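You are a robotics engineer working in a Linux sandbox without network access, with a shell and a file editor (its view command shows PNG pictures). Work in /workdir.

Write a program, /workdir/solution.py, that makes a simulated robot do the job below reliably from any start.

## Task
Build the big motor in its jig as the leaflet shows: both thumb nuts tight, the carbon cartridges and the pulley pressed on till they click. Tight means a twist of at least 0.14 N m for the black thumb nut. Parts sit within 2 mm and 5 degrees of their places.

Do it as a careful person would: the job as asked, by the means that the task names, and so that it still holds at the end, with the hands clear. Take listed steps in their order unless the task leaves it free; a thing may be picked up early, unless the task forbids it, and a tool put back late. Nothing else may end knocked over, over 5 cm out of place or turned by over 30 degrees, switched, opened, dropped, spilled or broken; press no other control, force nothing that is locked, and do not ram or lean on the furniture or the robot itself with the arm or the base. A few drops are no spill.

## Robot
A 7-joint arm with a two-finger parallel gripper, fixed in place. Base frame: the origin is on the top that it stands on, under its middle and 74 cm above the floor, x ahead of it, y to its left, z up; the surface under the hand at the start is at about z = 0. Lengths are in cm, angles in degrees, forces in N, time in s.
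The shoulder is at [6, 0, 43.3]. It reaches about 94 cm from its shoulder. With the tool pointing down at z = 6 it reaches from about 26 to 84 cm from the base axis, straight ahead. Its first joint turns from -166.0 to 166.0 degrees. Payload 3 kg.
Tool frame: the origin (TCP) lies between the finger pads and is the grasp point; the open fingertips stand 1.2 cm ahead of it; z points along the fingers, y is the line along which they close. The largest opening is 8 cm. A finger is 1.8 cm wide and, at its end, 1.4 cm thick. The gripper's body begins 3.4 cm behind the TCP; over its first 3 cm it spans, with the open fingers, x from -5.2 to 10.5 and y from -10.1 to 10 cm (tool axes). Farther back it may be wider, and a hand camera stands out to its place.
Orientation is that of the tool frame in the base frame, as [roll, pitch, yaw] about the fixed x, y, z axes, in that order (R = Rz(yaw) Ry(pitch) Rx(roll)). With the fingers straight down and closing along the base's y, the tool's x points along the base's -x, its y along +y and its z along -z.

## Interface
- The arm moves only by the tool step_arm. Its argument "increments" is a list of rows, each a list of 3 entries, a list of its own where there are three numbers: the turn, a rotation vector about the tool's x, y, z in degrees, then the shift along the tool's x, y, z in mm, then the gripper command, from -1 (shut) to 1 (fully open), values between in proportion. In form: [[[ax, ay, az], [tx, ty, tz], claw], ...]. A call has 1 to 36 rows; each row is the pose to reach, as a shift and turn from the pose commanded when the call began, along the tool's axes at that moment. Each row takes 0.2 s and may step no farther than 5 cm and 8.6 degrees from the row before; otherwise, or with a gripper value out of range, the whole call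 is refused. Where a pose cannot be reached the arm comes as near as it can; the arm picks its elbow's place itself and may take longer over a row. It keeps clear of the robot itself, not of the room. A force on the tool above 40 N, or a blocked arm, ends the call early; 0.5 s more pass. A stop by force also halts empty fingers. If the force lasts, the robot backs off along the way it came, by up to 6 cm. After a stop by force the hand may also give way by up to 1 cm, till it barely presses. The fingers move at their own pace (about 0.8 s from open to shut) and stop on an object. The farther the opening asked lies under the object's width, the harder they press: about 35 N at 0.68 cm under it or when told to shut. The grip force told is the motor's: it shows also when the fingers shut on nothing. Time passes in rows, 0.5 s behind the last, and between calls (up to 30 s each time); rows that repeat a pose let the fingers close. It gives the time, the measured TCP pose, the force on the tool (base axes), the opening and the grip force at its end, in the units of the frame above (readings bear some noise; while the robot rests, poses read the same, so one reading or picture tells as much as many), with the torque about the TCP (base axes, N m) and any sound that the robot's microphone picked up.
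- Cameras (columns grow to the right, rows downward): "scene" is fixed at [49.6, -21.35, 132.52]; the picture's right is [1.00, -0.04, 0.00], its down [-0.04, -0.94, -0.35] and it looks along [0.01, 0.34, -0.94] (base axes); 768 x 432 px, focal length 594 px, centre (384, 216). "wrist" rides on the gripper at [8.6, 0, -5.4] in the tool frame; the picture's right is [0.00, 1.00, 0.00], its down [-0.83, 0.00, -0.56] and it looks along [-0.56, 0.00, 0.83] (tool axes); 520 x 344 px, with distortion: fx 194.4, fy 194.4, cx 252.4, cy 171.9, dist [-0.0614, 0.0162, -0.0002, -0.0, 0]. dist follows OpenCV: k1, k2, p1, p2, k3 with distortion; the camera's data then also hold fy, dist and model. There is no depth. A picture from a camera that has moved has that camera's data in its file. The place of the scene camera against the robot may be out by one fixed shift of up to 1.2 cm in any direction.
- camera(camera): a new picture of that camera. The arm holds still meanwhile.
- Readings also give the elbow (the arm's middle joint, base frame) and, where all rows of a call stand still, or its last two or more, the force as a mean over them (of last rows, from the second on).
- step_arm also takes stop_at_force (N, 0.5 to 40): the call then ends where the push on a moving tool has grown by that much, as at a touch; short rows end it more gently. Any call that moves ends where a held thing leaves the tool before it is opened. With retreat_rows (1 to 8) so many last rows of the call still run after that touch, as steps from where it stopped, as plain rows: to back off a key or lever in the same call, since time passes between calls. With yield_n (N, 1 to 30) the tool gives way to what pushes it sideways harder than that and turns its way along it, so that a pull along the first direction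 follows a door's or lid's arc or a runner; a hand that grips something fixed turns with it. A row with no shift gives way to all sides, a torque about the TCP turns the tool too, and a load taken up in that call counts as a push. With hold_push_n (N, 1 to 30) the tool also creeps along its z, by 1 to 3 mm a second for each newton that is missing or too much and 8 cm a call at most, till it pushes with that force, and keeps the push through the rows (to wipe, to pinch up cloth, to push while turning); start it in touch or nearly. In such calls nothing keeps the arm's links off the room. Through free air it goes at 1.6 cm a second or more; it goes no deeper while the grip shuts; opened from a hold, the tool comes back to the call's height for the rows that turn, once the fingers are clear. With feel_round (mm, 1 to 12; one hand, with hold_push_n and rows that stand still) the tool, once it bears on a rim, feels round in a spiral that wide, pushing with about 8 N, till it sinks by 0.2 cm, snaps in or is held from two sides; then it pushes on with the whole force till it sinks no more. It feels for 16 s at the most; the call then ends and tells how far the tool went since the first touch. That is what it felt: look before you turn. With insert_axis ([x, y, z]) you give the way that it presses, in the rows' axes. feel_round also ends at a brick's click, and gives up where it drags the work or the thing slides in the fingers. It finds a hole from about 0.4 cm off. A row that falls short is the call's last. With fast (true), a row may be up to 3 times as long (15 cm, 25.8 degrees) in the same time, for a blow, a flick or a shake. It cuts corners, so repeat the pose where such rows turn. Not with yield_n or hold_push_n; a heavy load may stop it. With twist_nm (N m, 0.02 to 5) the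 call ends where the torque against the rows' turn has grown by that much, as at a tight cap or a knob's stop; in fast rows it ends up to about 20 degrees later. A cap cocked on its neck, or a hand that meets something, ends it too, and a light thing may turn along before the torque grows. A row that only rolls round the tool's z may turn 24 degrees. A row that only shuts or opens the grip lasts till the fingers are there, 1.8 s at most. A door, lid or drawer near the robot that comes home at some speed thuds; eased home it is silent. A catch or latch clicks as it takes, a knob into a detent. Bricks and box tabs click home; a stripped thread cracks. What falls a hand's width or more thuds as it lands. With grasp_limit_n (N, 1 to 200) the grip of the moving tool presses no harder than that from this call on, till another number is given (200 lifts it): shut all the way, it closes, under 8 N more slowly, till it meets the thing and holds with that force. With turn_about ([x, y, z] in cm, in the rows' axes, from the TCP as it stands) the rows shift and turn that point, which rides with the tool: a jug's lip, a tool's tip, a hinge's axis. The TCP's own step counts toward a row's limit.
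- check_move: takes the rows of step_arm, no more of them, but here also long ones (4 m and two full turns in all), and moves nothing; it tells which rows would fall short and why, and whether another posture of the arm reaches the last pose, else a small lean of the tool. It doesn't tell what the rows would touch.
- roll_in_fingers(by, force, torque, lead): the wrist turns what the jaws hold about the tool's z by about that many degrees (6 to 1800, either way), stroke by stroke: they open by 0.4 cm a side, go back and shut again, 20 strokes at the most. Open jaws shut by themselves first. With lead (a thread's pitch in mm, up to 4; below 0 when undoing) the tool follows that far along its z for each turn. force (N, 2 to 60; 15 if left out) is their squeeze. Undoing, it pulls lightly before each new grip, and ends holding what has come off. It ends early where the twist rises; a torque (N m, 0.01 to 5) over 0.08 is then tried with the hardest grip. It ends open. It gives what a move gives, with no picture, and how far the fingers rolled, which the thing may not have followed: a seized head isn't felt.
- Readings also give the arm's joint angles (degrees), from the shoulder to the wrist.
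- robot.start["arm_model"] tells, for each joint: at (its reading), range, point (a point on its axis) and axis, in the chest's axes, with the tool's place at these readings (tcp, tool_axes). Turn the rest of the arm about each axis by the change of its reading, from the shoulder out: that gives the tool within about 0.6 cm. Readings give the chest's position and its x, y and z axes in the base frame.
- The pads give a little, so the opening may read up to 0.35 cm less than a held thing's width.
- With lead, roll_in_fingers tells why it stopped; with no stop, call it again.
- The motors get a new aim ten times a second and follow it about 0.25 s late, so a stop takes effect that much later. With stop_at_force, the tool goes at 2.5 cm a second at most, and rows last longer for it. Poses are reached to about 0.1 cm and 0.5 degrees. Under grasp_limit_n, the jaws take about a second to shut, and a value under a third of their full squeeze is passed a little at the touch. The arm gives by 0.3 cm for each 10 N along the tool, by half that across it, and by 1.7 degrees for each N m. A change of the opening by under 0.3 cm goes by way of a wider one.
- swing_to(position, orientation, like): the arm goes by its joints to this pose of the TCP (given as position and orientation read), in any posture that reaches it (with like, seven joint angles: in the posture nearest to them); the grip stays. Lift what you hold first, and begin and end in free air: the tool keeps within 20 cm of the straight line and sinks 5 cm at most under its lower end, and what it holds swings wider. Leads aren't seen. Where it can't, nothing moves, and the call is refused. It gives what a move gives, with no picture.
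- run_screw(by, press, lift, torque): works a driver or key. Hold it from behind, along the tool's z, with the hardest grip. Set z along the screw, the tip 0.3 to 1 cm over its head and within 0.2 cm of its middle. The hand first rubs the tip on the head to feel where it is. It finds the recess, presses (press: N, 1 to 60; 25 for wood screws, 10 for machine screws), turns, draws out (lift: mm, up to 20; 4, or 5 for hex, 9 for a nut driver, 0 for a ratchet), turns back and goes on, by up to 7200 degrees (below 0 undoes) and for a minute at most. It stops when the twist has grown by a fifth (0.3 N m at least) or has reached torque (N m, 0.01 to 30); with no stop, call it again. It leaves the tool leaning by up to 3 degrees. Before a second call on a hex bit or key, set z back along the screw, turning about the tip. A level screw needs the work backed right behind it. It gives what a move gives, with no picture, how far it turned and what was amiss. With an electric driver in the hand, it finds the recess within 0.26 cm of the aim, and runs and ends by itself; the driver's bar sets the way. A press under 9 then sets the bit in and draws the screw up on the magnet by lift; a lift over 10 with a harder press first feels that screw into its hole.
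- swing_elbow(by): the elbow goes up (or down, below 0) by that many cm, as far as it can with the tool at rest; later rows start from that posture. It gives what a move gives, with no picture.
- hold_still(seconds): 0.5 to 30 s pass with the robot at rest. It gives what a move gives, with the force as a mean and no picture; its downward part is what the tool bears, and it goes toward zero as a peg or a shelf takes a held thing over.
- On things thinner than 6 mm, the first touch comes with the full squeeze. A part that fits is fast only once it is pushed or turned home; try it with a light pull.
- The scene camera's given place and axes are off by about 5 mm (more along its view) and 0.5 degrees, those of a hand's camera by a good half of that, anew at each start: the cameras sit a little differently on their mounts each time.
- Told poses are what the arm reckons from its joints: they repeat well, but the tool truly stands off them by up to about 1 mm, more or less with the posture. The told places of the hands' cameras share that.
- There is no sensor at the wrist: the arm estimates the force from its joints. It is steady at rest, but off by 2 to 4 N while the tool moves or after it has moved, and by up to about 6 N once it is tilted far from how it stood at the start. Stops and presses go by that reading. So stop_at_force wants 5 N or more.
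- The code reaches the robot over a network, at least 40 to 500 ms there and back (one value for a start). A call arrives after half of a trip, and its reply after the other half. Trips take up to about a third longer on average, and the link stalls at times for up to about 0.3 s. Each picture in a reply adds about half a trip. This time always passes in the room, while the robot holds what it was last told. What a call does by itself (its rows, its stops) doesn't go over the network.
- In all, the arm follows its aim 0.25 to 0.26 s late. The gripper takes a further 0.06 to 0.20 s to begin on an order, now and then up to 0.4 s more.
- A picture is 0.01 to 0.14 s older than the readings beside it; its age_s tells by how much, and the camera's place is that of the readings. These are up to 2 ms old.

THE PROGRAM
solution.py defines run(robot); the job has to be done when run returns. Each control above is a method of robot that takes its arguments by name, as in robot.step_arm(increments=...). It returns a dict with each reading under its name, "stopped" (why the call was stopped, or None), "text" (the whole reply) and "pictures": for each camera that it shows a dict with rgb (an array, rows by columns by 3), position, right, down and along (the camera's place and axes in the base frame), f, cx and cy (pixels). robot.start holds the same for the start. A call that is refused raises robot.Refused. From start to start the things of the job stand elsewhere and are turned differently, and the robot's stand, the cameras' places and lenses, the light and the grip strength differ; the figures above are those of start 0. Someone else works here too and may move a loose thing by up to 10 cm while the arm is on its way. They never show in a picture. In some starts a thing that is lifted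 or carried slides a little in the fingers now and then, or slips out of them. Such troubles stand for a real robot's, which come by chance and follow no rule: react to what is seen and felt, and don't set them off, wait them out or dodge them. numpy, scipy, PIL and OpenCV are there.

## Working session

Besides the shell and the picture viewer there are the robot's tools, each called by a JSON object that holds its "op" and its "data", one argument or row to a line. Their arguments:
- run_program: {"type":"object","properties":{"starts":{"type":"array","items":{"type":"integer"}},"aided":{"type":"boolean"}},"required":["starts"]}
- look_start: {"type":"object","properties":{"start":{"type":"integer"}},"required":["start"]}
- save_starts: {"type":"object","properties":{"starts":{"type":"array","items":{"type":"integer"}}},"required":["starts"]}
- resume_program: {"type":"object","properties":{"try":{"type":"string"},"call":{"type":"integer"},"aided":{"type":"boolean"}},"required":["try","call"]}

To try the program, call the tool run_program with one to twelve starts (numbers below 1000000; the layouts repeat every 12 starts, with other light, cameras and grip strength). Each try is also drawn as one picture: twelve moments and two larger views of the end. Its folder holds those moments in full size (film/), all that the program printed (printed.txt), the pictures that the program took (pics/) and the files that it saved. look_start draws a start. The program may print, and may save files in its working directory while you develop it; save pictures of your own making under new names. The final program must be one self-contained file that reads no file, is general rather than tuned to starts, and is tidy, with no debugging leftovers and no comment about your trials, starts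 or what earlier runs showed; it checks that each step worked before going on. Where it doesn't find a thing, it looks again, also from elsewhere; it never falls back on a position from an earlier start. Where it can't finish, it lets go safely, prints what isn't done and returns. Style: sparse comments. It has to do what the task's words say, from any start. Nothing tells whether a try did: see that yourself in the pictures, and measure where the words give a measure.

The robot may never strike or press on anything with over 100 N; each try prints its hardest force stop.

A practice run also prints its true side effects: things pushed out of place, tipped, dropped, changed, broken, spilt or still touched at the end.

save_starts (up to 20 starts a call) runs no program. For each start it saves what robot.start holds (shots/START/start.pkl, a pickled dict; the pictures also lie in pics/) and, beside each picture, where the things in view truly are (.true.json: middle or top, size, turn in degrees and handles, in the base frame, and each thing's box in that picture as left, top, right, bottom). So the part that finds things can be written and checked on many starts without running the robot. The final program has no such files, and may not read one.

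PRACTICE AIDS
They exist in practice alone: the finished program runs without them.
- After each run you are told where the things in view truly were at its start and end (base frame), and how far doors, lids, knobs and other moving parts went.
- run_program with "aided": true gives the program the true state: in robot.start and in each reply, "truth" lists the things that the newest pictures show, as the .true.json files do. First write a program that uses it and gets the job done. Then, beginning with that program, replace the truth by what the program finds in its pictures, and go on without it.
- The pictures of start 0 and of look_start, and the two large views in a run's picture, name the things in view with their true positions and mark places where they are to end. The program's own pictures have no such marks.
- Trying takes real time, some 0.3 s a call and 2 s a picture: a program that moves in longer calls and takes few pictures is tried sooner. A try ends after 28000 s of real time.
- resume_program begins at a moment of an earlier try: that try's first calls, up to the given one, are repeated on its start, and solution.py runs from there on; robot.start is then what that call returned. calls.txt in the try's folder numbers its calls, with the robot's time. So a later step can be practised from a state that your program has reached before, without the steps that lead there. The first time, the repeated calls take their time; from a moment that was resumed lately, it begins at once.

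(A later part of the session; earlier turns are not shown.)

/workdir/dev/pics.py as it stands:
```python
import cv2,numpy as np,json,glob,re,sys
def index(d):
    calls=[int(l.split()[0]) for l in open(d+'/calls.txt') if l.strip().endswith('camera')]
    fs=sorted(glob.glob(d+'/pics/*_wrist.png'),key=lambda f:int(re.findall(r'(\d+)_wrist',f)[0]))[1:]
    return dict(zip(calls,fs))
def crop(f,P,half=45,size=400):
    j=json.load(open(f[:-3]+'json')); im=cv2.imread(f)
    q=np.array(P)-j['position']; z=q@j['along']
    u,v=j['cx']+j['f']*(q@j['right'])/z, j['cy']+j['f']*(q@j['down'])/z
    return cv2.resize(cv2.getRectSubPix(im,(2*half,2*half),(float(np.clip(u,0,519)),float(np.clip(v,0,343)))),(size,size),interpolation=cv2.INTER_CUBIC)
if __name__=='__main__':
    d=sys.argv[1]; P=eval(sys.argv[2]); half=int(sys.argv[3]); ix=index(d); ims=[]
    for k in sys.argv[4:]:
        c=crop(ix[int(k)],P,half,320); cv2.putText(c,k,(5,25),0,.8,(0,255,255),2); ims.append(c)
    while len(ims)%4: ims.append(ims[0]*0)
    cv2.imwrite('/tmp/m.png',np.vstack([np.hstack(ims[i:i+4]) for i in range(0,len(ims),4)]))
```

```bash
cd /workdir && wc -l src/*.py && cat src/h_build.py
```

```text
   311 src/a_geom.py
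   192 src/b_models.py
   191 src/c_view.py
   132 src/d_room.py
   424 src/e_find.py
   339 src/f_arm.py
   282 src/g_plan.py
   793 src/h_build.py
  2664 total


# ---------------------------------------------------------------- keeping track of the parts

class Lookout:
    SHIFTS = [(-.35, [6]), (0, [3, 6, 9, 12, 15, 19, 24]), (.25, [4, 8, 14, 24]),
              (.5, [6, 14, 24]), (.75, [6]), (1, [6])]

    def __init__(self, arm):
        self.arm, self.room, self.leads = arm, arm.room, []

    def see(self, point, distance, yaw, pitch):
        """A list with the view of this point, empty if there is no way to get one."""
        if self.arm.wound():
            self.arm.unwind()
        goal = self.arm.vantage(point, distance, yaw, pitch)
        if goal is None:
            return []
        self.arm.opening = 8.
        self.arm.travel(goal, exact=False)
        return [self.arm.look()]

    def find_jig(self):
        arm, room, views = self.arm, self.room, []
        for azimuths in ((-15, 25), (5, -50), (60, 95), (-85, -20)):
            for azimuth in azimuths:
                R = pointing(azimuth, 30)
                eye = arm.kinematics.shoulder * (1, 1, 0) + rot(Z * azimuth) @ (45, 0, 60)
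                arm.travel(Pose(eye - R @ arm.lens.p, R), exact=False)
                views.append(arm.look())
            found = find_jig(views)
            if found:
                room.set_jig(found[0])
                room.wood, azimuth = found[1], arm.kinematics.polar(room.jig)[0]
                close = [view for yaw, pitch, distance in ((150, 25, 19), (100, 0, 17), (50, 30, 20), (0, 5, 17),
                                                           (-50, 25, 17), (-90, 0, 17))
                         for view in self.see(room.jig(Z * 4), distance, azimuth + yaw, pitch)]
                jig = close and calibrate(close, room.jig, arm.lens, room.before(room.fixed[0]))
                if jig:
                    room.set_jig(jig)
                    return close
        raise Trouble("the jig wasn't found")

    def survey(self, turn=0, views=(), afresh=False):
        jig, views = self.room.jig, list(views)
        for x, y in ((-27, -7), (-9, -7), (9, -7), (28, -7), (28, 12), (9, 12), (-9, 12), (-27, 12)):
            views += self.see(jig((x, y, BOARD_TOP)), 24, jig.yaw + 90 + turn, 20)
        if afresh:
            self.room.parts = [k for k in self.room.parts if k.fitted]
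        self.notice(views)

    def forget(self, thing, place):
        self.room.parts.remove(thing)
        self.leads.append(place)

    def notice(self, views, least=.12):
        """Forget the loose parts that these views show to be gone, and search them for any that are missing."""
        finder = Finder(self.room, views)
        for thing in self.room.loose():
            if finder.nearest(thing.middle):
                finder.single_out(thing)
                if finder.judge(thing).seen > .7 and thing.quality < least:
                    note(' gone', thing.kind.name, thing.middle, thing.quality, thing.seen)  #dev
                    self.forget(thing, thing.middle)
        if any(map(self.room.lacks, KIT)):
            finder.cover()
            for thing in finder.search():
                note(' found', thing.kind.name, thing.middle, angle(thing.pose.axis, Z), thing.quality)  #dev
                self.leads = [k for k in self.leads if norm((k - thing.middle)[:2]) > 11]

    def follow_leads(self):
        """Look round the places where parts were last seen."""
        while self.leads and any(map(self.room.lacks, KIT)):
            spot = self.leads.pop() * (1, 1, 0) + Z * BOARD_TOP
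            azimuth = self.arm.kinematics.polar(Pose(spot))[0]
            self.notice([view for yaw in (70, 0) for view in self.see(spot, 24, azimuth + yaw, 15)])
        self.leads = []

    def find(self, kind):
        if self.room.lacks(kind) and self.room.suspects(kind):
            self.hunt(kind)
        self.follow_leads()
        if {k.doubtful for k in self.room.loose(kind)} == {True}:
            self.survey(30)
        for turn in (-60, 50, -150):
            if self.room.has_lost(kind):
                self.survey(turn, afresh=turn == 50)
            if self.room.has_lost(kind):
                self.hunt(kind, turn / 3)
        if not self.room.loose(kind):
            raise Lost(f"no {kind.name} was found")
        return min(self.room.loose(kind), key=lambda k: norm(k.middle - self.room.jig.p) + 100 * k.misses)

    def examine(self, thing, views, lenient=False):
        """Correct a part's pose from close views, the last of which has to show it; tells whether it does.
        A lenient look allows for glare, which can take a part's colour."""
        self.notice(views[-1:], -.25 if lenient else .12)
        if thing not in self.room.parts:
            return False
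        finder, others = Finder(self.room, views), self.room.before(thing)
        finder.single_out(thing)
        self.room.parts.remove(thing)
        best = finder.study(thing)
        pose = refine(thing.shape, best.pose, views[-1:], [.07, .07, .02, .1, .1, 1], others=others,
                      reaches=(2, 1.5, 1.5))
        hits = agreement(thing.shape, pose, views[-1:], others)
        note(' exam', pose.p - thing.pose.p, 'tilt', angle(pose.axis, Z), 'q', best.quality, 'h', best.share, hits.sum() / (len(hits) + 1e-9), len(hits), 'last', pose.p - best.pose.p)  #dev
        if best.quality < .12 or hits.sum() < .25 * len(hits):
            self.leads.append(thing.middle)
            return False
        thing.pose, thing.hits, thing.quality = pose, best.hits, best.quality
        self.room.parts.append(thing)
        return True

    def anchor(self, view, *without):
        """The jig as this view shows it."""
        room = self.room
        members = [(k.shape, room.jig.inv() @ k.pose) for k in room.parts if k.fitted and k not in without]
        others = [room.fixed[1], *without] + ([self.arm.load()] if room.held else [])
        return refine(Group([(BELL, Pose())] + members, Z * 6), room.jig, [view], [.08, .08, .04, .05, .05, .3],
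                      others=lambda _: others, reaches=(2.5, 2, 1.5))

    def check_grip(self, view):
        """Find how the held part sits in the fingers, allowing for its having slid or swung."""
        tool, load = self.arm.tool, self.arm.load()
        others, (across, closing, _) = self.room.before(load), tool.R.T
        down, colouring = unit(closing * closing[2] - Z), Colouring(view, load, others(view))

        def fit(pose, spread, prior=None):
            return refine(load.shape, pose, [view], spread, tool.R, others, (3, 2, 1.5, 1.5), prior, .12)

        def merit(pose):
            hits, move = agreement(load.shape, pose, [view], others, .12), pose(load.shape.middle) - load.middle
            slide = move @ down
            doubt = (3 * norm(move - slide * down) ** 2 + max(.1 * min(slide, .3), -.4 * slide)
                     + .01 * pose.gap(load.pose)[1])
            return hits.sum() / (len(hits) + 10) + .8 * colouring.match(pose) - doubt

        poses = [fit(load.pose.moved(k), [.1, .07, .05, .8, 1.5, 2.5], load.pose)
                 for k in (Z * 0, .13 * across, -.13 * across, .1 * closing, -.1 * closing)]
        for slide, swings in self.SHIFTS:
            poses += [fit(load.pose.turned(k * closing, tool(Z * .5)).moved(slide * down), [.1, .05, .15, .6, 3, 1.5])
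                      for k in (0, *swings, *np.negative(swings))]
        pose = max(poses, key=merit)
        note(' inhand', merit(pose), colouring.match(pose), (pose(load.shape.middle) - load.middle) @ tool.R, rotvec(pose.R @ load.pose.R.T) @ tool.R, 'w', self.arm.width)  #dev
        self.arm.in_hand = tool.inv() @ pose
        fitted(self.room.held.kind, pose)  #dev

    def shows_in_place(self, thing, view):
        """Whether the view shows a part at its place in the motor."""
        place, others = self.anchor(view, thing) @ self.room.jig.inv() @ thing.pose, self.room.before(thing)
        poses = [refine(thing.shape, place.moved(Z * k), [view], [.07, .07, .15, 1, 1, 2], others=others)
                 for k in (0, .4, .8)]
        hits = [agreement(thing.shape, k, [view], others) for k in poses]
        shares = [k.sum() / (len(k) + 5) for k in hits]
        note(' verify', len(hits[0]), *[x for p, s in zip(poses, shares) for x in (p.p - place.p, s)], 'q', quality_of(self.room, thing, view))  #dev
        fitted(thing.kind, poses[np.argmax(shares)]); truth_of(self.arm, thing)  #dev
        least = .46 if thing.shape.height > 4 else .35
        return len(hits[0]) >= 32 and shares[0] > max(least, max(shares) - .08) and poses[0].p[2] < place.p[2] + .22

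    def confirms(self, thing):
        """Whether a part has stayed in its place."""
        yaws = self.arm.kinematics.polar(thing.pose)[0] + np.array([110, -40, 35])
        if thing.kind in POLES:
            yaws = heading(self.room.jig.p - thing.middle) + np.array([55, -55, 90, -90])
        others = (view for yaw in yaws for view in self.see(thing.middle, 14, yaw, 15))
        return any(self.shows_in_place(thing, k) for k in itertools.chain([self.arm.look()], others))

    def hunt(self, kind, turn=0):
        """Look for a part that may be caught in any way on the motor. What is found there replaces a doubtful one."""
        room = self.room
        spot, azimuth = room.jig(Z * 6), self.arm.kinematics.polar(room.jig)[0] + turn
        views = [k for yaw in (160, 90, 20, -60) for k in self.see(spot, 17, azimuth + yaw, 10)]
        self.notice(views)
        if room.lacks(kind):
            suspects = room.suspects(kind)
            room.parts = [k for k in room.parts if k not in suspects]
            thing = Finder(room, views).hunt(kind, spot)
            note(' hunt', *([thing.middle, angle(thing.pose.axis, Z), thing.quality, thing.share] if thing else []))  #dev
            if thing:
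                thing.misses = sum(k.misses for k in suspects if norm(k.middle - thing.middle) < .7)
            room.parts += [thing] if thing else suspects


# ---------------------------------------------------------------- fitting one part

class Step:
    """`place` is the part's pose in the jig; it begins to engage at height `entry`. It is let go `short` of its place
    by a hand that leans by `lean` at most or, where that can't be done, by any hand `early` short of it."""
    slack, tilt = .2, 6

    def __init__(self, name, kind, place, entry, lean, short=0., early=None):
        self.name, self.kind, self.place, self.entry = name, kind, place, entry - place.p[2]
        self.lean, self.short, self.early = lean, short, short if early is None else early

    def site(self, arm, thing, strict):
        goal = (arm.room.jig @ self.place).moved(Z * (self.short if strict else self.early))
        return Site(arm, thing, self.kind.stances(goal, flips=False), self.lean if strict else 66,
                    plays=(.7,), upward=True)

    def fallen_in(self, room):
        """A loose part that lies in this place already, or None."""
        place = room.jig @ self.place
        for thing in room.loose(self.kind):
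            off, turn = thing.middle - place(thing.shape.middle), self.kind.nearest(thing.pose, place).gap(place)[1]
            if norm(off[:2]) < .3 and -.3 < off[2] < self.slack + .2 and turn < self.tilt:
                return thing
        return None

    def put_in(self, seating):
        for _ in range(5):
            seating.align()
            if self.lower(seating):
                self.before_release(seating)
                return seating.arm.let_go(seating.stance.opening)
        raise Blocked(f"the {self.kind.name} doesn't go in")

    def do(self, builder):
        arm, (thing, site, stance) = builder.arm, builder.fetch(self)
        seating = Seating(builder, self, site, stance)
        if arm.room.held:
            self.put_in(seating)
        thing.pose, thing.fitted = arm.room.jig @ self.place, True
        self.finish(seating, thing)
        arm.withdraw()
        if not self.worked(seating, thing):
            builder.lookout.forget(thing, thing.middle)
            builder.lookout.hunt(self.kind)
            raise Trouble(f"the {self.kind.name} isn't in its place")
        return thing

    def lower(self, seating):
        return seating.insert(self.slack)

    def before_release(self, seating):
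        pass

    def finish(self, seating, thing):
        pass

    def worked(self, seating, thing):
        return seating.lookout.confirms(thing)


class PoleStep(Step):
    def lower(self, seating):
        """Land on the outer rim of the slot and rub inward until the piece drops in, by three millimetres."""
        arm, (side, out, _) = seating.arm, seating.goal.R.T
        arm.settle(seating.tool(.65).moved(.22 * out))
        arm.feel(seating.tool(.05).moved(.22 * out), 6, .1)
        landed, level = seating.height(), arm.tool.p[2]
        for shift in (.1, .03, -.04, -.11, -.18, -.25):
            centre = seating.tool(max(landed - .18, -.1)).moved(shift * out)
            arm.follow([centre.moved(k * side) for k in (0, .15, -.15, 0)], step=.08, hold=1)
            note('  slide', shift, landed, seating.height())  #dev
            if seating.height() < max(landed - .12, .08):
                break
        arm.resync()
        arm.feel(arm.aim.moved(-Z * (seating.height() + .25)), 10, .1)
        note('  drop', level - arm.tool.p[2])  #dev
        return seating.is_down(.3 if level - arm.tool.p[2] > .23 else .12)


class BearingStep(Step):
    slack, tilt = .25, 20

    def before_release(self, seating):
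        """The opening fingertips have to clear the rim of the seat."""
        seating.arm.shift(Z * .1)

    def finish(self, seating, thing):
        seating.press(thing, 1.05, 15)

    def worked(self, seating, thing):
        return -.2 < seating.felt_top < .5 and super().worked(seating, thing)


class ClickStep(Step):
    slack = .65

    def before_release(self, seating):
        for force in (15, 25) if seating.short < .1 else ():
            if not seating.clicked():
                seating.arm.resync()
                seating.arm.feel(seating.tool(-.8), force, .1)
                note('  push', force, seating.height(), seating.arm.force)  #dev

    def finish(self, seating, thing):
        for force in (25, 34):
            if not seating.clicked():
                seating.press(thing, 0., force)

    def worked(self, seating, thing):
        return seating.clicked()


class Seating:
    """Brings the held part into its place."""

    def __init__(self, builder, step, site, stance):
        self.arm, self.lookout, self.room, self.step, self.site = builder.arm, builder.lookout, builder.room, step, site
        self.stance, self.jig, self.clicks, self.entered = stance, self.room.jig, self.arm.clicks, False
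        self.short, self.offset = stance.pose.p[2] - (self.jig @ step.place).p[2], np.zeros(3)
        self.felt_top = None
< truncated lines 315-495 >
...rm.fingers(2.7)
        arm.resync(.5)
        if not tight:
            arm.go(hand(-self.SWING))
        return tight


SHAFT_TOP, NUT_SEAT = 12.97, 9.4
STEPS = [BearingStep("lower bearing", BEARING, at(z=2.9), 3.3, 20, .2),
         PoleStep("blue pole piece", BLUE_POLE, at(z=2.8, yaw=180), 3.3, 15),
         PoleStep("red pole piece", RED_POLE, at(z=2.8), 3.3, 15),
         Step("armature", ARMATURE, at(z=2.05), 5., 50),
         Step("spacer", SPACER, at(z=7.8), SHAFT_TOP, 30, early=4.),
         Step("housing", HOUSING, at(z=2.4), 7.8, 25, 1.45),
         Step("end plate", PLATE, at(z=8.4), ROD_TOP, 25),
         BearingStep("upper bearing", BEARING, at(z=9.4), SHAFT_TOP, 20, .2),
         Step("first thumb nut", NUT, at(-ROD_X, 0, NUT_SEAT + Tightening.RUN), ROD_TOP, 30),
         Step("second thumb nut", NUT, at(ROD_X, 0, NUT_SEAT + Tightening.RUN), ROD_TOP, 30),
         Tightening("first thumb nut tight", -ROD_X),
         Tightening("second thumb nut tight", ROD_X),
         ClickStep("first carbon cartridge", CARTRIDGE, at(0, 2.04, 7.8), 9.4, 30, early=.6),
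         ClickStep("second carbon cartridge", CARTRIDGE, at(0, -2.04, 7.8), 9.4, 30, early=.6),
         Step("impeller", IMPELLER, at(z=10.1), SHAFT_TOP, 30, early=1.8),
         ClickStep("pulley", PULLEY, at(z=11.9), SHAFT_TOP, 30, early=.4)]


# ---------------------------------------------------------------- the whole job

class Builder:
    SIDES = (105, -15, 45, 150, -60, 75)

    def __init__(self, robot):
        self.room = Room()
        self.arm = Arm(robot, self.room)
        self.lookout, self.done, self.failures = Lookout(self.arm), {}, 0
        self.left_lying = collections.Counter()

    @property
    def to_do(self):
        return [k for k in STEPS if k not in self.done]

    def options(self, thing, step):
        """Where the part could be taken next, the most welcome first, and whether that is its place in the motor.
        Without a step it is only to be put aside."""
        arm, upright = self.arm, [k for k in thing.kind.stands if k[2, 2] > .9]
        if step:
            yield step.site(arm, thing, True), True
        for rest in upright if thing.moves < 4 or not step else []:
            yield from ((k, False) for k in stages(arm, thing, rest))
        if step:
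            yield step.site(arm, thing, False), True
        others = [k for k in thing.kind.rests if not any(np.allclose(k, stand) for stand in thing.kind.stands)]
        for rest in thing.kind.stands[len(upright):] + [k for k in others[::-1] if k[2, 2] < .9]:
            yield from ((k, False) for k in stages(arm, thing, rest))

    def plan(self, thing, step):
        here = Site(self.arm, thing, thing.kind.stances(thing.pose), upward=self.room.off_axis(thing.middle) < .6)
        for site, final in self.options(thing, step):
            stances = choose(here, site)
            if stances:
                note(' plan', final, 'w', stances[0].grasp.hold.width, 'ov', stances[0].grasp.overlap, *[x for k in stances for x in ('lean', angle(k.tool.axis, -Z) * np.sign(k.tool.R[2, 0]), k.cost)], stances[1].pose.p)  #dev
                return *stances, site, final
        return None

    def drag(self, thing):
        """Press lightly on a part that the fingers can't get round, and draw it to where there is more room."""
        arm, plan = self.arm, way_out(self.arm, thing)
        if not plan:
            raise Trouble(f"the {thing.kind.name} can't be gripped where it is")
        tool, shift = plan
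        note(' drag', tool.p, tool.axis, shift)  #dev
        arm.opening = 0.
        arm.travel(tool.moved(Z * 2.5))
        arm.feel(tool.moved(Z * max(-1.2, self.room.floor(thing.middle) + 1.5 - tool.p[2])), 5, .15)
        begin = arm.tool.p
        arm.shift(-Z * .12)
        arm.feel(arm.aim.moved(shift), 15, .3)
        thing.pose = thing.pose.moved((arm.tool.p - begin) * (1, 1, 0))
        note(' dragged', begin - tool.p, arm.tool.p - begin, arm.force)  #dev
        arm.withdraw()

    def size_up(self, thing):
        """Close views of a part: one if it plainly stands upright, else several. None if they leave doubt."""
        azimuth, views = self.arm.kinematics.polar(thing.pose)[0], []
        for count, pitch in enumerate((15, -10, -10)):
            view = self.lookout.see(thing.middle, 16, azimuth + self.SIDES[(self.failures + count) % 6], pitch)
            if view and all(view[0].camera.gap(k.camera)[0] > 3 for k in views):
                views += view
                if not self.lookout.examine(thing, views):
                    return None
                if thing.share > (.45 if count else .5) and thing.kind.lies(thing.pose) and not self.room.raises(thing):
                    if count or abs(thing.pose.axis[2]) > .99 and not self.failures:
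                        break
        if views and thing.share < .42 and thing.quality < .4 and not thing.doubtful:
            note(' weak', thing.share, thing.quality)  #dev
            thing.misses += 1
            return None
        return views

    def approach(self, thing, step):
        """Look at the part from the side and from where the hand waits; gives the plan, or None to try again."""
        arm, views = self.arm, self.size_up(thing)
        for _ in range(0 if views is None else 3):
            plan = self.plan(thing, step)
            if not plan:
                if thing.misses:
                    self.drag(thing)
                return None
            begin, end, site, final = plan
            arm.opening = min(8., begin.opening + 1.5 * (begin.way[2] > .9))
            arm.travel(begin.hover(thing))
            if not self.lookout.examine(thing, views + [arm.look()], lenient=self.failures > 1):
                return None
            planned, begin.pose = begin.pose, thing.kind.nearest(thing.pose, begin.pose)
            if planned.gap(begin.pose)[0] < .35 and planned.gap(begin.pose)[1] < 6:
                return plan
        return None

    def pick(self, thing, stance):
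        arm, width = self.arm, stance.grasp.hold.width
        thing.pose, arm.opening = stance.pose, stance.opening
        hover = stance.hover(thing)
        arm.go(hover, hold=2)
        try:
            arm.reach(stance.tool)
            if abs(arm.tool.p - stance.tool.p).max() > .1:
                arm.settle(stance.tool)
            arm.fingers(0, thing.kind.squeeze)
            note(' grip', arm.tool.p - stance.tool.p, arm.width, width, arm.force)  #dev
            if not width - .45 < arm.width < width + .3:
                raise Trouble(f"the fingers missed the {thing.kind.name}")
        except Trouble:
            arm.fingers(stance.opening)
            arm.go(hover, step=1.)
            raise
        arm.take(thing)
        arm.carry(arm.aim.moved(hover.p - stance.tool.p), step=1.5)

    def put_down(self, stance, site):
        arm, thing = self.arm, self.room.held
        above = stance.way * min(3 / stance.way[2], 6.5)
        arm.travel(stance.pose.moved(above) @ arm.in_hand.inv())
        self.lookout.check_grip(arm.look())
        grasp = Grasp(arm.in_hand.inv(), stance.grasp.hold, stance.grasp.overlap)
        if grasp.pose.gap(stance.grasp.pose)[1] > 5:
            stance = site.stance(grasp) or Stance(stance.tool @ arm.in_hand, grasp, stance.opening, stance.way, 0)
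            above = stance.way * min(3 / stance.way[2], 6.5)
            arm.travel(stance.pose.moved(above) @ arm.in_hand.inv())
        goal = stance.pose @ arm.in_hand.inv()
        arm.go(goal.moved(.25 * above), step=1.)
        arm.feel(goal.moved(-Z * .5), 5, .1)
        note(' put', arm.tool.p - goal.p, arm.force)  #dev
        arm.resync()
        thing.pose, thing.moves = arm.load().pose, thing.moves + 1
        arm.let_go(stance.opening)
        arm.shift(stance.hover(thing).p - stance.tool.p, step=1.)

    def fetch(self, step):
        """Take the part in a grip that suits its place, putting it down on the way where that is needed.
        One that has fallen into its place is left there, unless that has proved wrong again and again."""
        thing = None
        for _ in range(12):
            if thing not in self.room.parts or thing.doubtful:
                thing = self.lookout.find(step.kind)
            fallen = step.fallen_in(self.room)
            if fallen and self.left_lying[step] < 3:
                note(' fallen in', fallen.middle, angle(fallen.pose.axis, Z))  #dev
                self.left_lying[step], self.failures, fallen.misses = self.left_lying[step] + 1, 0, 0
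                return fallen, None, Stance(self.room.jig @ step.place, None, 0., Z, 0.)
            try:
                plan = self.approach(thing, step)
                if plan:
                    begin, end, site, final = plan
                    self.pick(thing, begin)
                    self.failures = 0
                    if final:
                        return thing, site, end
                    self.put_down(end, site)
                    continue
            except Trouble:
                self.failures, thing.misses = self.failures + 1, thing.misses + 1
                raise
            self.failures, thing.misses = self.failures + 1, thing.misses + 1
        raise Trouble(f"the {step.kind.name} couldn't be picked up")

    def put_aside(self, thing, plan):
        begin, end, site, _ = plan
        self.pick(thing, begin)
        self.put_down(end, site)

    def clear_motor(self):
        """Put aside what lies loose on the motor, the last part to be fitted first; tells whether there was any."""
        things = [k for kind in list(KIT)[::-1] for k in self.room.loose(kind) if self.room.on_motor(k)]
        for thing in things:
            for _ in range(3):
                if thing in self.room.parts and self.room.on_motor(thing):
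                    plan = self.approach(thing, None)
                    self.failures = 0 if plan else self.failures + 1
                    if plan:
                        self.put_aside(thing, plan)
        return bool(things)

    def unblock(self):
        """What kept a part from going in may be another one that isn't accounted for."""
        for kind in filter(self.room.lacks, KIT):
            self.lookout.hunt(kind)
        if not self.to_do[0].fallen_in(self.room):
            self.clear_motor()

    def take_off(self, step):
        thing = self.done[step]
        plan = self.plan(thing, None)
        if not plan:
            raise Trouble(f"the {thing.kind.name} can't be taken off")
        self.arm.opening = plan[0].opening
        self.arm.travel(plan[0].hover(thing))
        self.done.pop(step).fitted = False
        self.put_aside(thing, plan)

    def check_poles(self):
        """Until the housing is on, a knock can tip a pole piece. It is then fitted anew, as is what stands over it."""
        poles = {step: thing for step, thing in self.done.items() if step.kind in POLES}
        if poles and any(k.kind is HOUSING for k in self.to_do):
            self.lookout.find(self.to_do[0].kind)
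            for step, pole in poles.items():
                if not (self.lookout.confirms(pole) or self.clear_motor() and self.lookout.confirms(pole)):
                    print(f"The {step.name} isn't in its place any more.")
                    for above in [k for k in self.done if k.kind in (ARMATURE, SPACER)][::-1]:
                        self.take_off(above)
                    self.lookout.forget(self.done.pop(step), pole.middle)
                    self.lookout.hunt(step.kind)

    def recover(self):
        """Get the hand empty and clear after something went wrong."""
        arm, thing, self.room.held = self.arm, self.room.held, None
        arm.resync()
        arm.go(arm.aim, hold=4)
        dropped, place = thing and arm.width < arm.held_width / 2, arm.tool.p
        if dropped:
            self.lookout.forget(thing, place)
        else:
            self.room.held = thing
        arm.withdraw()
        if dropped and self.room.off_axis(place) < 8:
            self.lookout.hunt(thing.kind)
        if self.room.held:
            grasp = Grasp(arm.in_hand.inv(), Hold(0, 1, arm.width + .1), 1.)
            for site in (site for rest in thing.kind.stands for site in stages(arm, thing, rest)):
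                stance = site.stance(grasp)
                if stance:
                    return self.put_down(stance, site)
            spot = free_spots(arm, thing)[0]
            pose = thing.kind.resting(arm.load().pose.R, spot[:2], self.room.floor(spot))
            self.put_down(Stance(pose, grasp, min(8., arm.width + 1.2), Z, 0), Site(arm, thing, [pose]))

    def set_down(self):
        """The last resort: lower what is held straight down until it rests on something, and let go."""
        arm, thing = self.arm, self.room.held
        arm.resync()
        if thing:
            arm.feel(arm.aim.moved(-Z * arm.aim.p[2]), 8, .4)
            arm.resync()
            self.lookout.forget(thing, arm.tool.p)
            arm.let_go(min(8., arm.width + 1.2))
        arm.withdraw()

    def make_safe(self):
        for way in [self.recover] * 3 + [self.set_down] * 2:
            try:
                return way()
            except Exception as trouble:
                note('TROUBLE clearing', repr(trouble), '' if isinstance(trouble, Trouble) else traceback.format_exc()[-700:])  #dev
                print(f"While clearing the hand: {trouble}.")

    def build(self):
        """Work through the steps; one that goes wrong is tried again, eight times at most."""
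        setbacks, mishap = collections.Counter(), None
        mishap = SHAKEN  #dev
        while self.to_do:
            step = self.to_do[0]
            try:
                mark(self, step)  #dev
                mishap = mishap or audit_wanted(self, step)  #dev
                if isinstance(mishap, Blocked):
                    self.unblock()
                if mishap:
                    self.check_poles()
                    step, mishap = self.to_do[0], None
                self.done[step] = step.do(self)
            except Exception as trouble:
                print(f"{step.name}: {trouble}.")
                if not isinstance(trouble, Trouble): note('CRASH', traceback.format_exc()[-900:])  #dev
                note('TROUBLE', trouble, self.arm.reply['t'], tail(self.arm.reply), self.arm.reply['joint angles'])  #dev
                self.make_safe()
                setbacks[step], mishap = setbacks[step] + 1, trouble
                if setbacks[step] == 8 or isinstance(trouble, Lost):
                    return


def run(robot):
    builder = Builder(robot)
    try:
        builder.lookout.survey(views=builder.lookout.find_jig())
        builder.build()
        builder.arm.withdraw(CEILING + 12)
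    except (Trouble, robot.Refused) as trouble:
        print(f"Stopped: {trouble}.")
        builder.make_safe()
    print("Not done: " + ", ".join(k.name for k in builder.to_do) if builder.to_do else "The motor is built.")
```

```bash
cd /workdir && cat dev/seat.py dev/inplace.py dev/mk.sh dev/final.sh
```

```text
import sys; sys.path.insert(0,'dev')
from rl import *
import pics, json
def views_of(d, calls, lens):
    ix=pics.index(d); j0=json.load(open(d+'/pics/000_wrist.json'))
    def cam(j): return Pose(j['position'],Rotation.from_matrix(np.column_stack([j[k] for k in('right','down','along')])).as_matrix())
    st=pickle.load(open('/workdir/shots/%d/start.pkl'%(int(d.split('start')[-1])%12),'rb'))
    nominal=Pose(NOM_P,NOM_R)
    out=[]
    for c in calls:
        j=json.load(open(ix[c][:-3]+'json')); j['rgb']=cv2.imread(ix[c])[...,::-1].copy()
        out.append(View(j,cam(j)@nominal.inv(),8.,lens))
    return out
if __name__=='__main__':
    s=pickle.load(open('runs/038_start137/state70.pkl','rb'))
    V=rec('038_start137'); j0=json.load(open('runs/038_start137/pics/000_wrist.json'))
    ix=pics.index('runs/038_start137'); j=json.load(open(ix[min(ix)][:-3]+'json'))
    c=Pose(j['position'],Rotation.from_matrix(np.column_stack([j[k] for k in('right','down','along')])).as_matrix())
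    n=V[0].tool.inv()@c; NOM_P,NOM_R=n.p,n.R; print(n.p, s['lens'][0])
    for calls in ((73,76,79,82),(95,98,101,104)):
        room=Room(); restore(room,s); views=views_of('runs/037_start137',calls,Pose(*s['lens']))
        t=Finder(room,views).hunt(BEARING,room.jig(Z*6))
        print('->',t and (t.middle-room.jig.p,angle(t.pose.axis,Z),t.share,t.quality))
        if t: room.parts.append(t); print('fallen', STEPS[0].fallen_in(room) is t)
import sys; sys.path.insert(0,'dev')
from rl import *
import rl,re
rl.note=lambda *a:None
def stats(v,room,step):
    arm=Still(v); arm.room=room; L=Lookout(arm)
    thing=Thing(step.kind.shape,room.jig@step.place,step.kind)
    place=L.anchor(v)@step.place; others=room.before(thing)
    pose=refine(thing.shape,place,[v],[.07,.07,.15,1,1,2],others=others)
    h=agreement(thing.shape,pose,[v],others); thing.pose=pose
    F=Finder(room,[v]); k=F.clues[0]; k.cover([])
    P,uv,ch,w,_=k.marks(step.kind,[pose]); keep=(ch<CLUTTER)&v.shows(P,.1)
    for o in others(v): keep&=~o.shape.hides(o.pose.local(P),o.pose.local(v.camera.p),.02)
    val=k.read(ch,uv)/100
    col=(val*w)[keep].sum()/max(w[keep].sum(),1e-3)
    seal=keep&(ch==CHANNEL['seal'])
    return h.sum()/(len(h)+5),len(h),col,val[seal].mean() if seal.any() else 0
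res=collections.defaultdict(list)
for d in sorted(glob.glob('runs/03[56]_start*'))[int(sys.argv[1])::2][:9]:
    V=rec(d[5:]); ver={}; cur=None
    for l in open(d+'/log.txt'):
        m=re.match(r'STEP (\d+)',l)
        if m: cur=int(m.group(1))
        if l.startswith(' verify') and cur is not None: ver[cur]=int(l.split('#')[-1])
    for n,step in enumerate(STEPS[:10]):
        if n not in ver: continue
        def room_for(i):
            r=room_at(V[i]); r.held=None; pl=r.jig@step.place
            r.parts=[t for t in r.parts if not(t.kind is step.kind and norm(t.pose.p-pl.p)<.5)]; return r
        res[n,1].append(stats(V[ver[n]],room_for(ver[n]),step))
        if n==0:
            for i in range(2,8): res[n,0].append(stats(V[i],room_at(V[17]),step))
        elif n-1 in ver: res[n,0].append(stats(V[ver[n-1]],room_for(ver[n-1]),step))
pickle.dump(dict(res),open(f'/tmp/inpl{sys.argv[1]}.pkl','wb'))
#!/bin/bash
# dev build; optional argument: state file to resume from
cd /workdir; cat src/*.py dev/tail.py > solution.py
[ -n "$1" ] && sed -i "s#^RESUME = None#RESUME = '/workdir/$1'#" solution.py
[ -n "$2" ] && sed -i "s#^LAST = 99#LAST = $2#" solution.py
python3 -m py_compile solution.py && python3 -m pyflakes solution.py 2>/dev/null | head; date
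#!/bin/bash
cd /workdir; cat src/*.py | grep -v '#dev$' > solution.py; python3 -m py_compile solution.py && wc -l solution.py; date
```

```bash
cd /workdir && sed -n 308,500p src/h_build.py
```

```text
        return (self.jig @ self.room.jig.inv() @ self.stance.pose).moved(self.offset - Z * self.short)

    def tool(self, height):
        return self.goal.moved(Z * height) @ self.arm.in_hand.inv()

    def height(self):
        return self.arm.load().pose.p[2] - self.goal.p[2]

    def clicked(self):
        return self.arm.clicks > self.clicks

    def sight(self):
        """Find the held part and the motor in one picture, so that the camera's errors cancel."""
        view = self.arm.look()
        self.lookout.check_grip(view)
        self.jig = self.lookout.anchor(view)
        note(' anchor', (self.jig.p - self.room.jig.p) @ self.arm.tool.R, wrap(self.jig.yaw - self.room.jig.yaw))  #dev
        anchored(self.jig, self.arm)  #dev
        return view

    def follow_shaft(self, view):
        """Until the upper bearing is in, the shaft can lean a little."""
        for shaft in [k for k in self.room.parts if k.fitted and k.kind is ARMATURE]:
            pose, tip = self.jig @ self.room.jig.inv() @ shaft.pose, Z * shaft.shape.height
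            others = self.room.before(shaft)(view) + [self.arm.load()]
            seen = refine(shaft.shape, pose, [view], [.04, .04, .03, .5, .5, .1], others=lambda _: others)
            self.offset = (seen(tip) - pose(tip)) * (1, 1, 0)
            note(' shaft', self.offset)  #dev

    def adapt(self):
        """Choose the hand's pose anew if the part has shifted in it."""
        grasp = Grasp(self.arm.in_hand.inv(), self.stance.grasp.hold, self.stance.grasp.overlap)
        shift, turn = grasp.pose.gap(self.stance.grasp.pose)
        if shift > .35 or turn > 5:
            self.site.lean = 70
            self.stance = self.site.stance(grasp)
            if not self.stance:
                raise Trouble(f"the {self.step.kind.name} has slid in the fingers")
            return True
        return False

    def align(self):
        arm, entry = self.arm, self.step.entry
        top = max(k.pose(k.shape.hull)[:, 2].max() for k in self.room.things() if k.fitted or k.shape is BELL)
        clear = max(top + .9 - self.goal.p[2], entry + .8)
        if not self.entered:
            arm.travel(self.tool(clear))
            view = self.sight()
            if self.adapt():
                arm.travel(self.tool(clear))
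                view = self.sight()
        if self.entered or clear > entry + 1.5:
            arm.resync()
            if self.entered:
                arm.go(self.tool(self.height() + .3), step=.5)
            else:
                arm.settle(self.tool(clear))
            arm.reach(self.tool(entry + .8))
            view = self.sight()
        if self.step.kind in (SPACER, BEARING):
            self.follow_shaft(view)
        self.entered = True
        arm.settle(self.tool(entry + .5))
        arm.settle(self.tool(entry + .2))

    def is_down(self, slack):
        self.sight()
        note('  down?', self.height() - self.short, slack)  #dev
        return self.height() < self.short + slack

    def insert(self, slack):
        """Lower the part; where it catches, rub it round in small circles until it goes on."""
        arm, bottom = self.arm, self.short or -.3
        arm.feel(self.tool(bottom), 7, .2)
        for _ in range(4):
            caught = self.height()
            note('  stop', caught - self.short, arm.force)  #dev
            if caught < self.short + slack:
                break
            for radius, begin in itertools.product((.07, .14, .21), (0, 120, 240)):
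                centre = self.tool(caught - .2)
                arm.follow([centre.moved(rot(Z * (begin + k)) @ X * radius) for k in (0, 40, 80, 120)])
                if self.height() < caught - .13:
                    break
            else:
                break
            note('  rubbed', radius, begin)  #dev
            arm.resync()
            arm.feel(arm.aim.moved(Z * (bottom - self.height())), 7, .2)
        return self.is_down(slack)

    def press(self, thing, opening, force):
        """Press on the part's top with the fingertips."""
        arm, top = self.arm, self.goal(Z * thing.shape.height) - self.offset
        goal = upright_hand(arm, top + Z * 1.2, opening, thing)
        arm.shift(Z * max(0., top[2] + 2.3 - arm.tool.p[2]), step=.5)
        if arm.aim.gap(goal)[0] > 4 or arm.aim.gap(goal)[1] > 4:
            arm.withdraw()
            arm.fingers(opening + 1)
            arm.travel(goal.moved(Z * 3))
        arm.go(goal.moved(Z * 1.1), step=.5)
        arm.fingers(opening)
        arm.settle(goal.moved(Z * .9))
        arm.feel(goal.moved(-Z * (.2 + force / 30)), force, .1)
        self.felt_top = arm.tool.p[2] - goal.p[2]
        note('  press', arm.tool.p - goal.p, arm.force)  #dev
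        arm.shift(Z * .9, step=.5)
        arm.resync()
        arm.fingers(opening + 1)


class Tightening:
    """Runs a thumb nut down its rod in strokes and draws it tight."""
    PITCH, RUN, SWING, STROKE, TWIST = .08, .5, 50., 102., .2

    def __init__(self, name, x):
        self.name, self.kind, self.x = name, NUT, x

    def do(self, builder):
        arm, jig = builder.arm, builder.room.jig
        nut = min((k for k in builder.room.parts if k.fitted and k.kind is NUT),
                  key=lambda k: norm(k.pose.p - jig((self.x, 0, 10))))
        yaw = min((jig.yaw, jig.yaw + 180), key=lambda k: abs(arm.kinematics.polar(Pose(jig.p, pointing(k)))[5] - 45))

        def hand(turn, lift=0.):
            rise = max(0., nut.pose.p[2] - builder.room.jig.p[2] - NUT_SEAT)
            return Pose(jig((self.x, 0, NUT_SEAT + 1.8 + rise + lift)), pointing(yaw - turn))

        arm.opening = 3.
        arm.travel(hand(0, 3.5))
        jig = builder.lookout.anchor(arm.look())
        arm.go(hand(-self.SWING, 3.5))
        arm.settle(hand(-self.SWING, 1.2))
        arm.reach(hand(-self.SWING))
        arm.settle(hand(-self.SWING))
        for _ in range(18):
            self.spin(arm, yaw)
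            nut.pose = nut.pose.moved(-Z * 3 * self.STROKE / 360 * self.PITCH)
            arm.resync(.5)
            arm.go(hand(-self.SWING))
            if nut.pose.p[2] < builder.room.jig.p[2] + NUT_SEAT - .03 and self.draw_tight(arm, hand):
                break
        else:
            raise Trouble("the thumb nut doesn't come tight")
        nut.pose = builder.room.jig @ at(self.x, 0, NUT_SEAT)
        arm.withdraw()
        return nut

    def spin(self, arm, yaw):
        """Three light strokes; a nut that is down just slips in the fingers."""
        turns, rows = np.linspace(-self.SWING, self.STROKE - self.SWING, 6), []
        for opening, way in ((1.7, turns), (2.7, turns[::-1])) * 3:
            arm.opening = opening
            rows += [arm.row(Pose(arm.aim.p, pointing(yaw - k))) for k in way]
        reply = arm.read(arm.robot.step_arm(increments=rows, grasp_limit_n=200))
        if reply["stopped"]:
            arm.resync()
            raise Trouble("the fingers met something at the thumb nut")

    def draw_tight(self, arm, hand):
        """One firm stroke. A tight nut stands, prises the pads apart with its corners and resists the twist."""
        def twist(turn):
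            arm.go(Pose(arm.aim.p, hand(turn).R), hold=1)
            return arm.reply["ft_torque"][2]

        arm.settle(hand(-self.SWING))
        idle = np.mean([twist(k) for k in (-46, -42, -38, -34)])
        arm.fingers(0, 33.)
        widths, twists, tight = [arm.width], [], False
        for turn in range(-28, 57, 6) if arm.width > 1.5 else ():
            twists.append(twist(turn) - idle)
            widths.append(arm.width)
            tight = arm.width > min(widths) + .04 and np.mean(twists[-3:]) > self.TWIST
            if tight:
                print(f"{self.name}: it stands against {np.mean(twists[-3:]):.2f} N m.")
                break
        note('  tight', tight, idle, np.array(twists), np.array(widths))  #dev
        arm.fingers(2.7)
        arm.resync(.5)
        if not tight:
            arm.go(hand(-self.SWING))
        return tight


SHAFT_TOP, NUT_SEAT = 12.97, 9.4
STEPS = [BearingStep("lower bearing", BEARING, at(z=2.9), 3.3, 20, .2),
         PoleStep("blue pole piece", BLUE_POLE, at(z=2.8, yaw=180), 3.3, 15),
         PoleStep("red pole piece", RED_POLE, at(z=2.8), 3.3, 15),
         Step("armature", ARMATURE, at(z=2.05), 5., 50),
         Step("spacer", SPACER, at(z=7.8), SHAFT_TOP, 30, early=4.),
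         Step("housing", HOUSING, at(z=2.4), 7.8, 25, 1.45),
         Step("end plate", PLATE, at(z=8.4), ROD_TOP, 25),
         BearingStep("upper bearing", BEARING, at(z=9.4), SHAFT_TOP, 20, .2),
```

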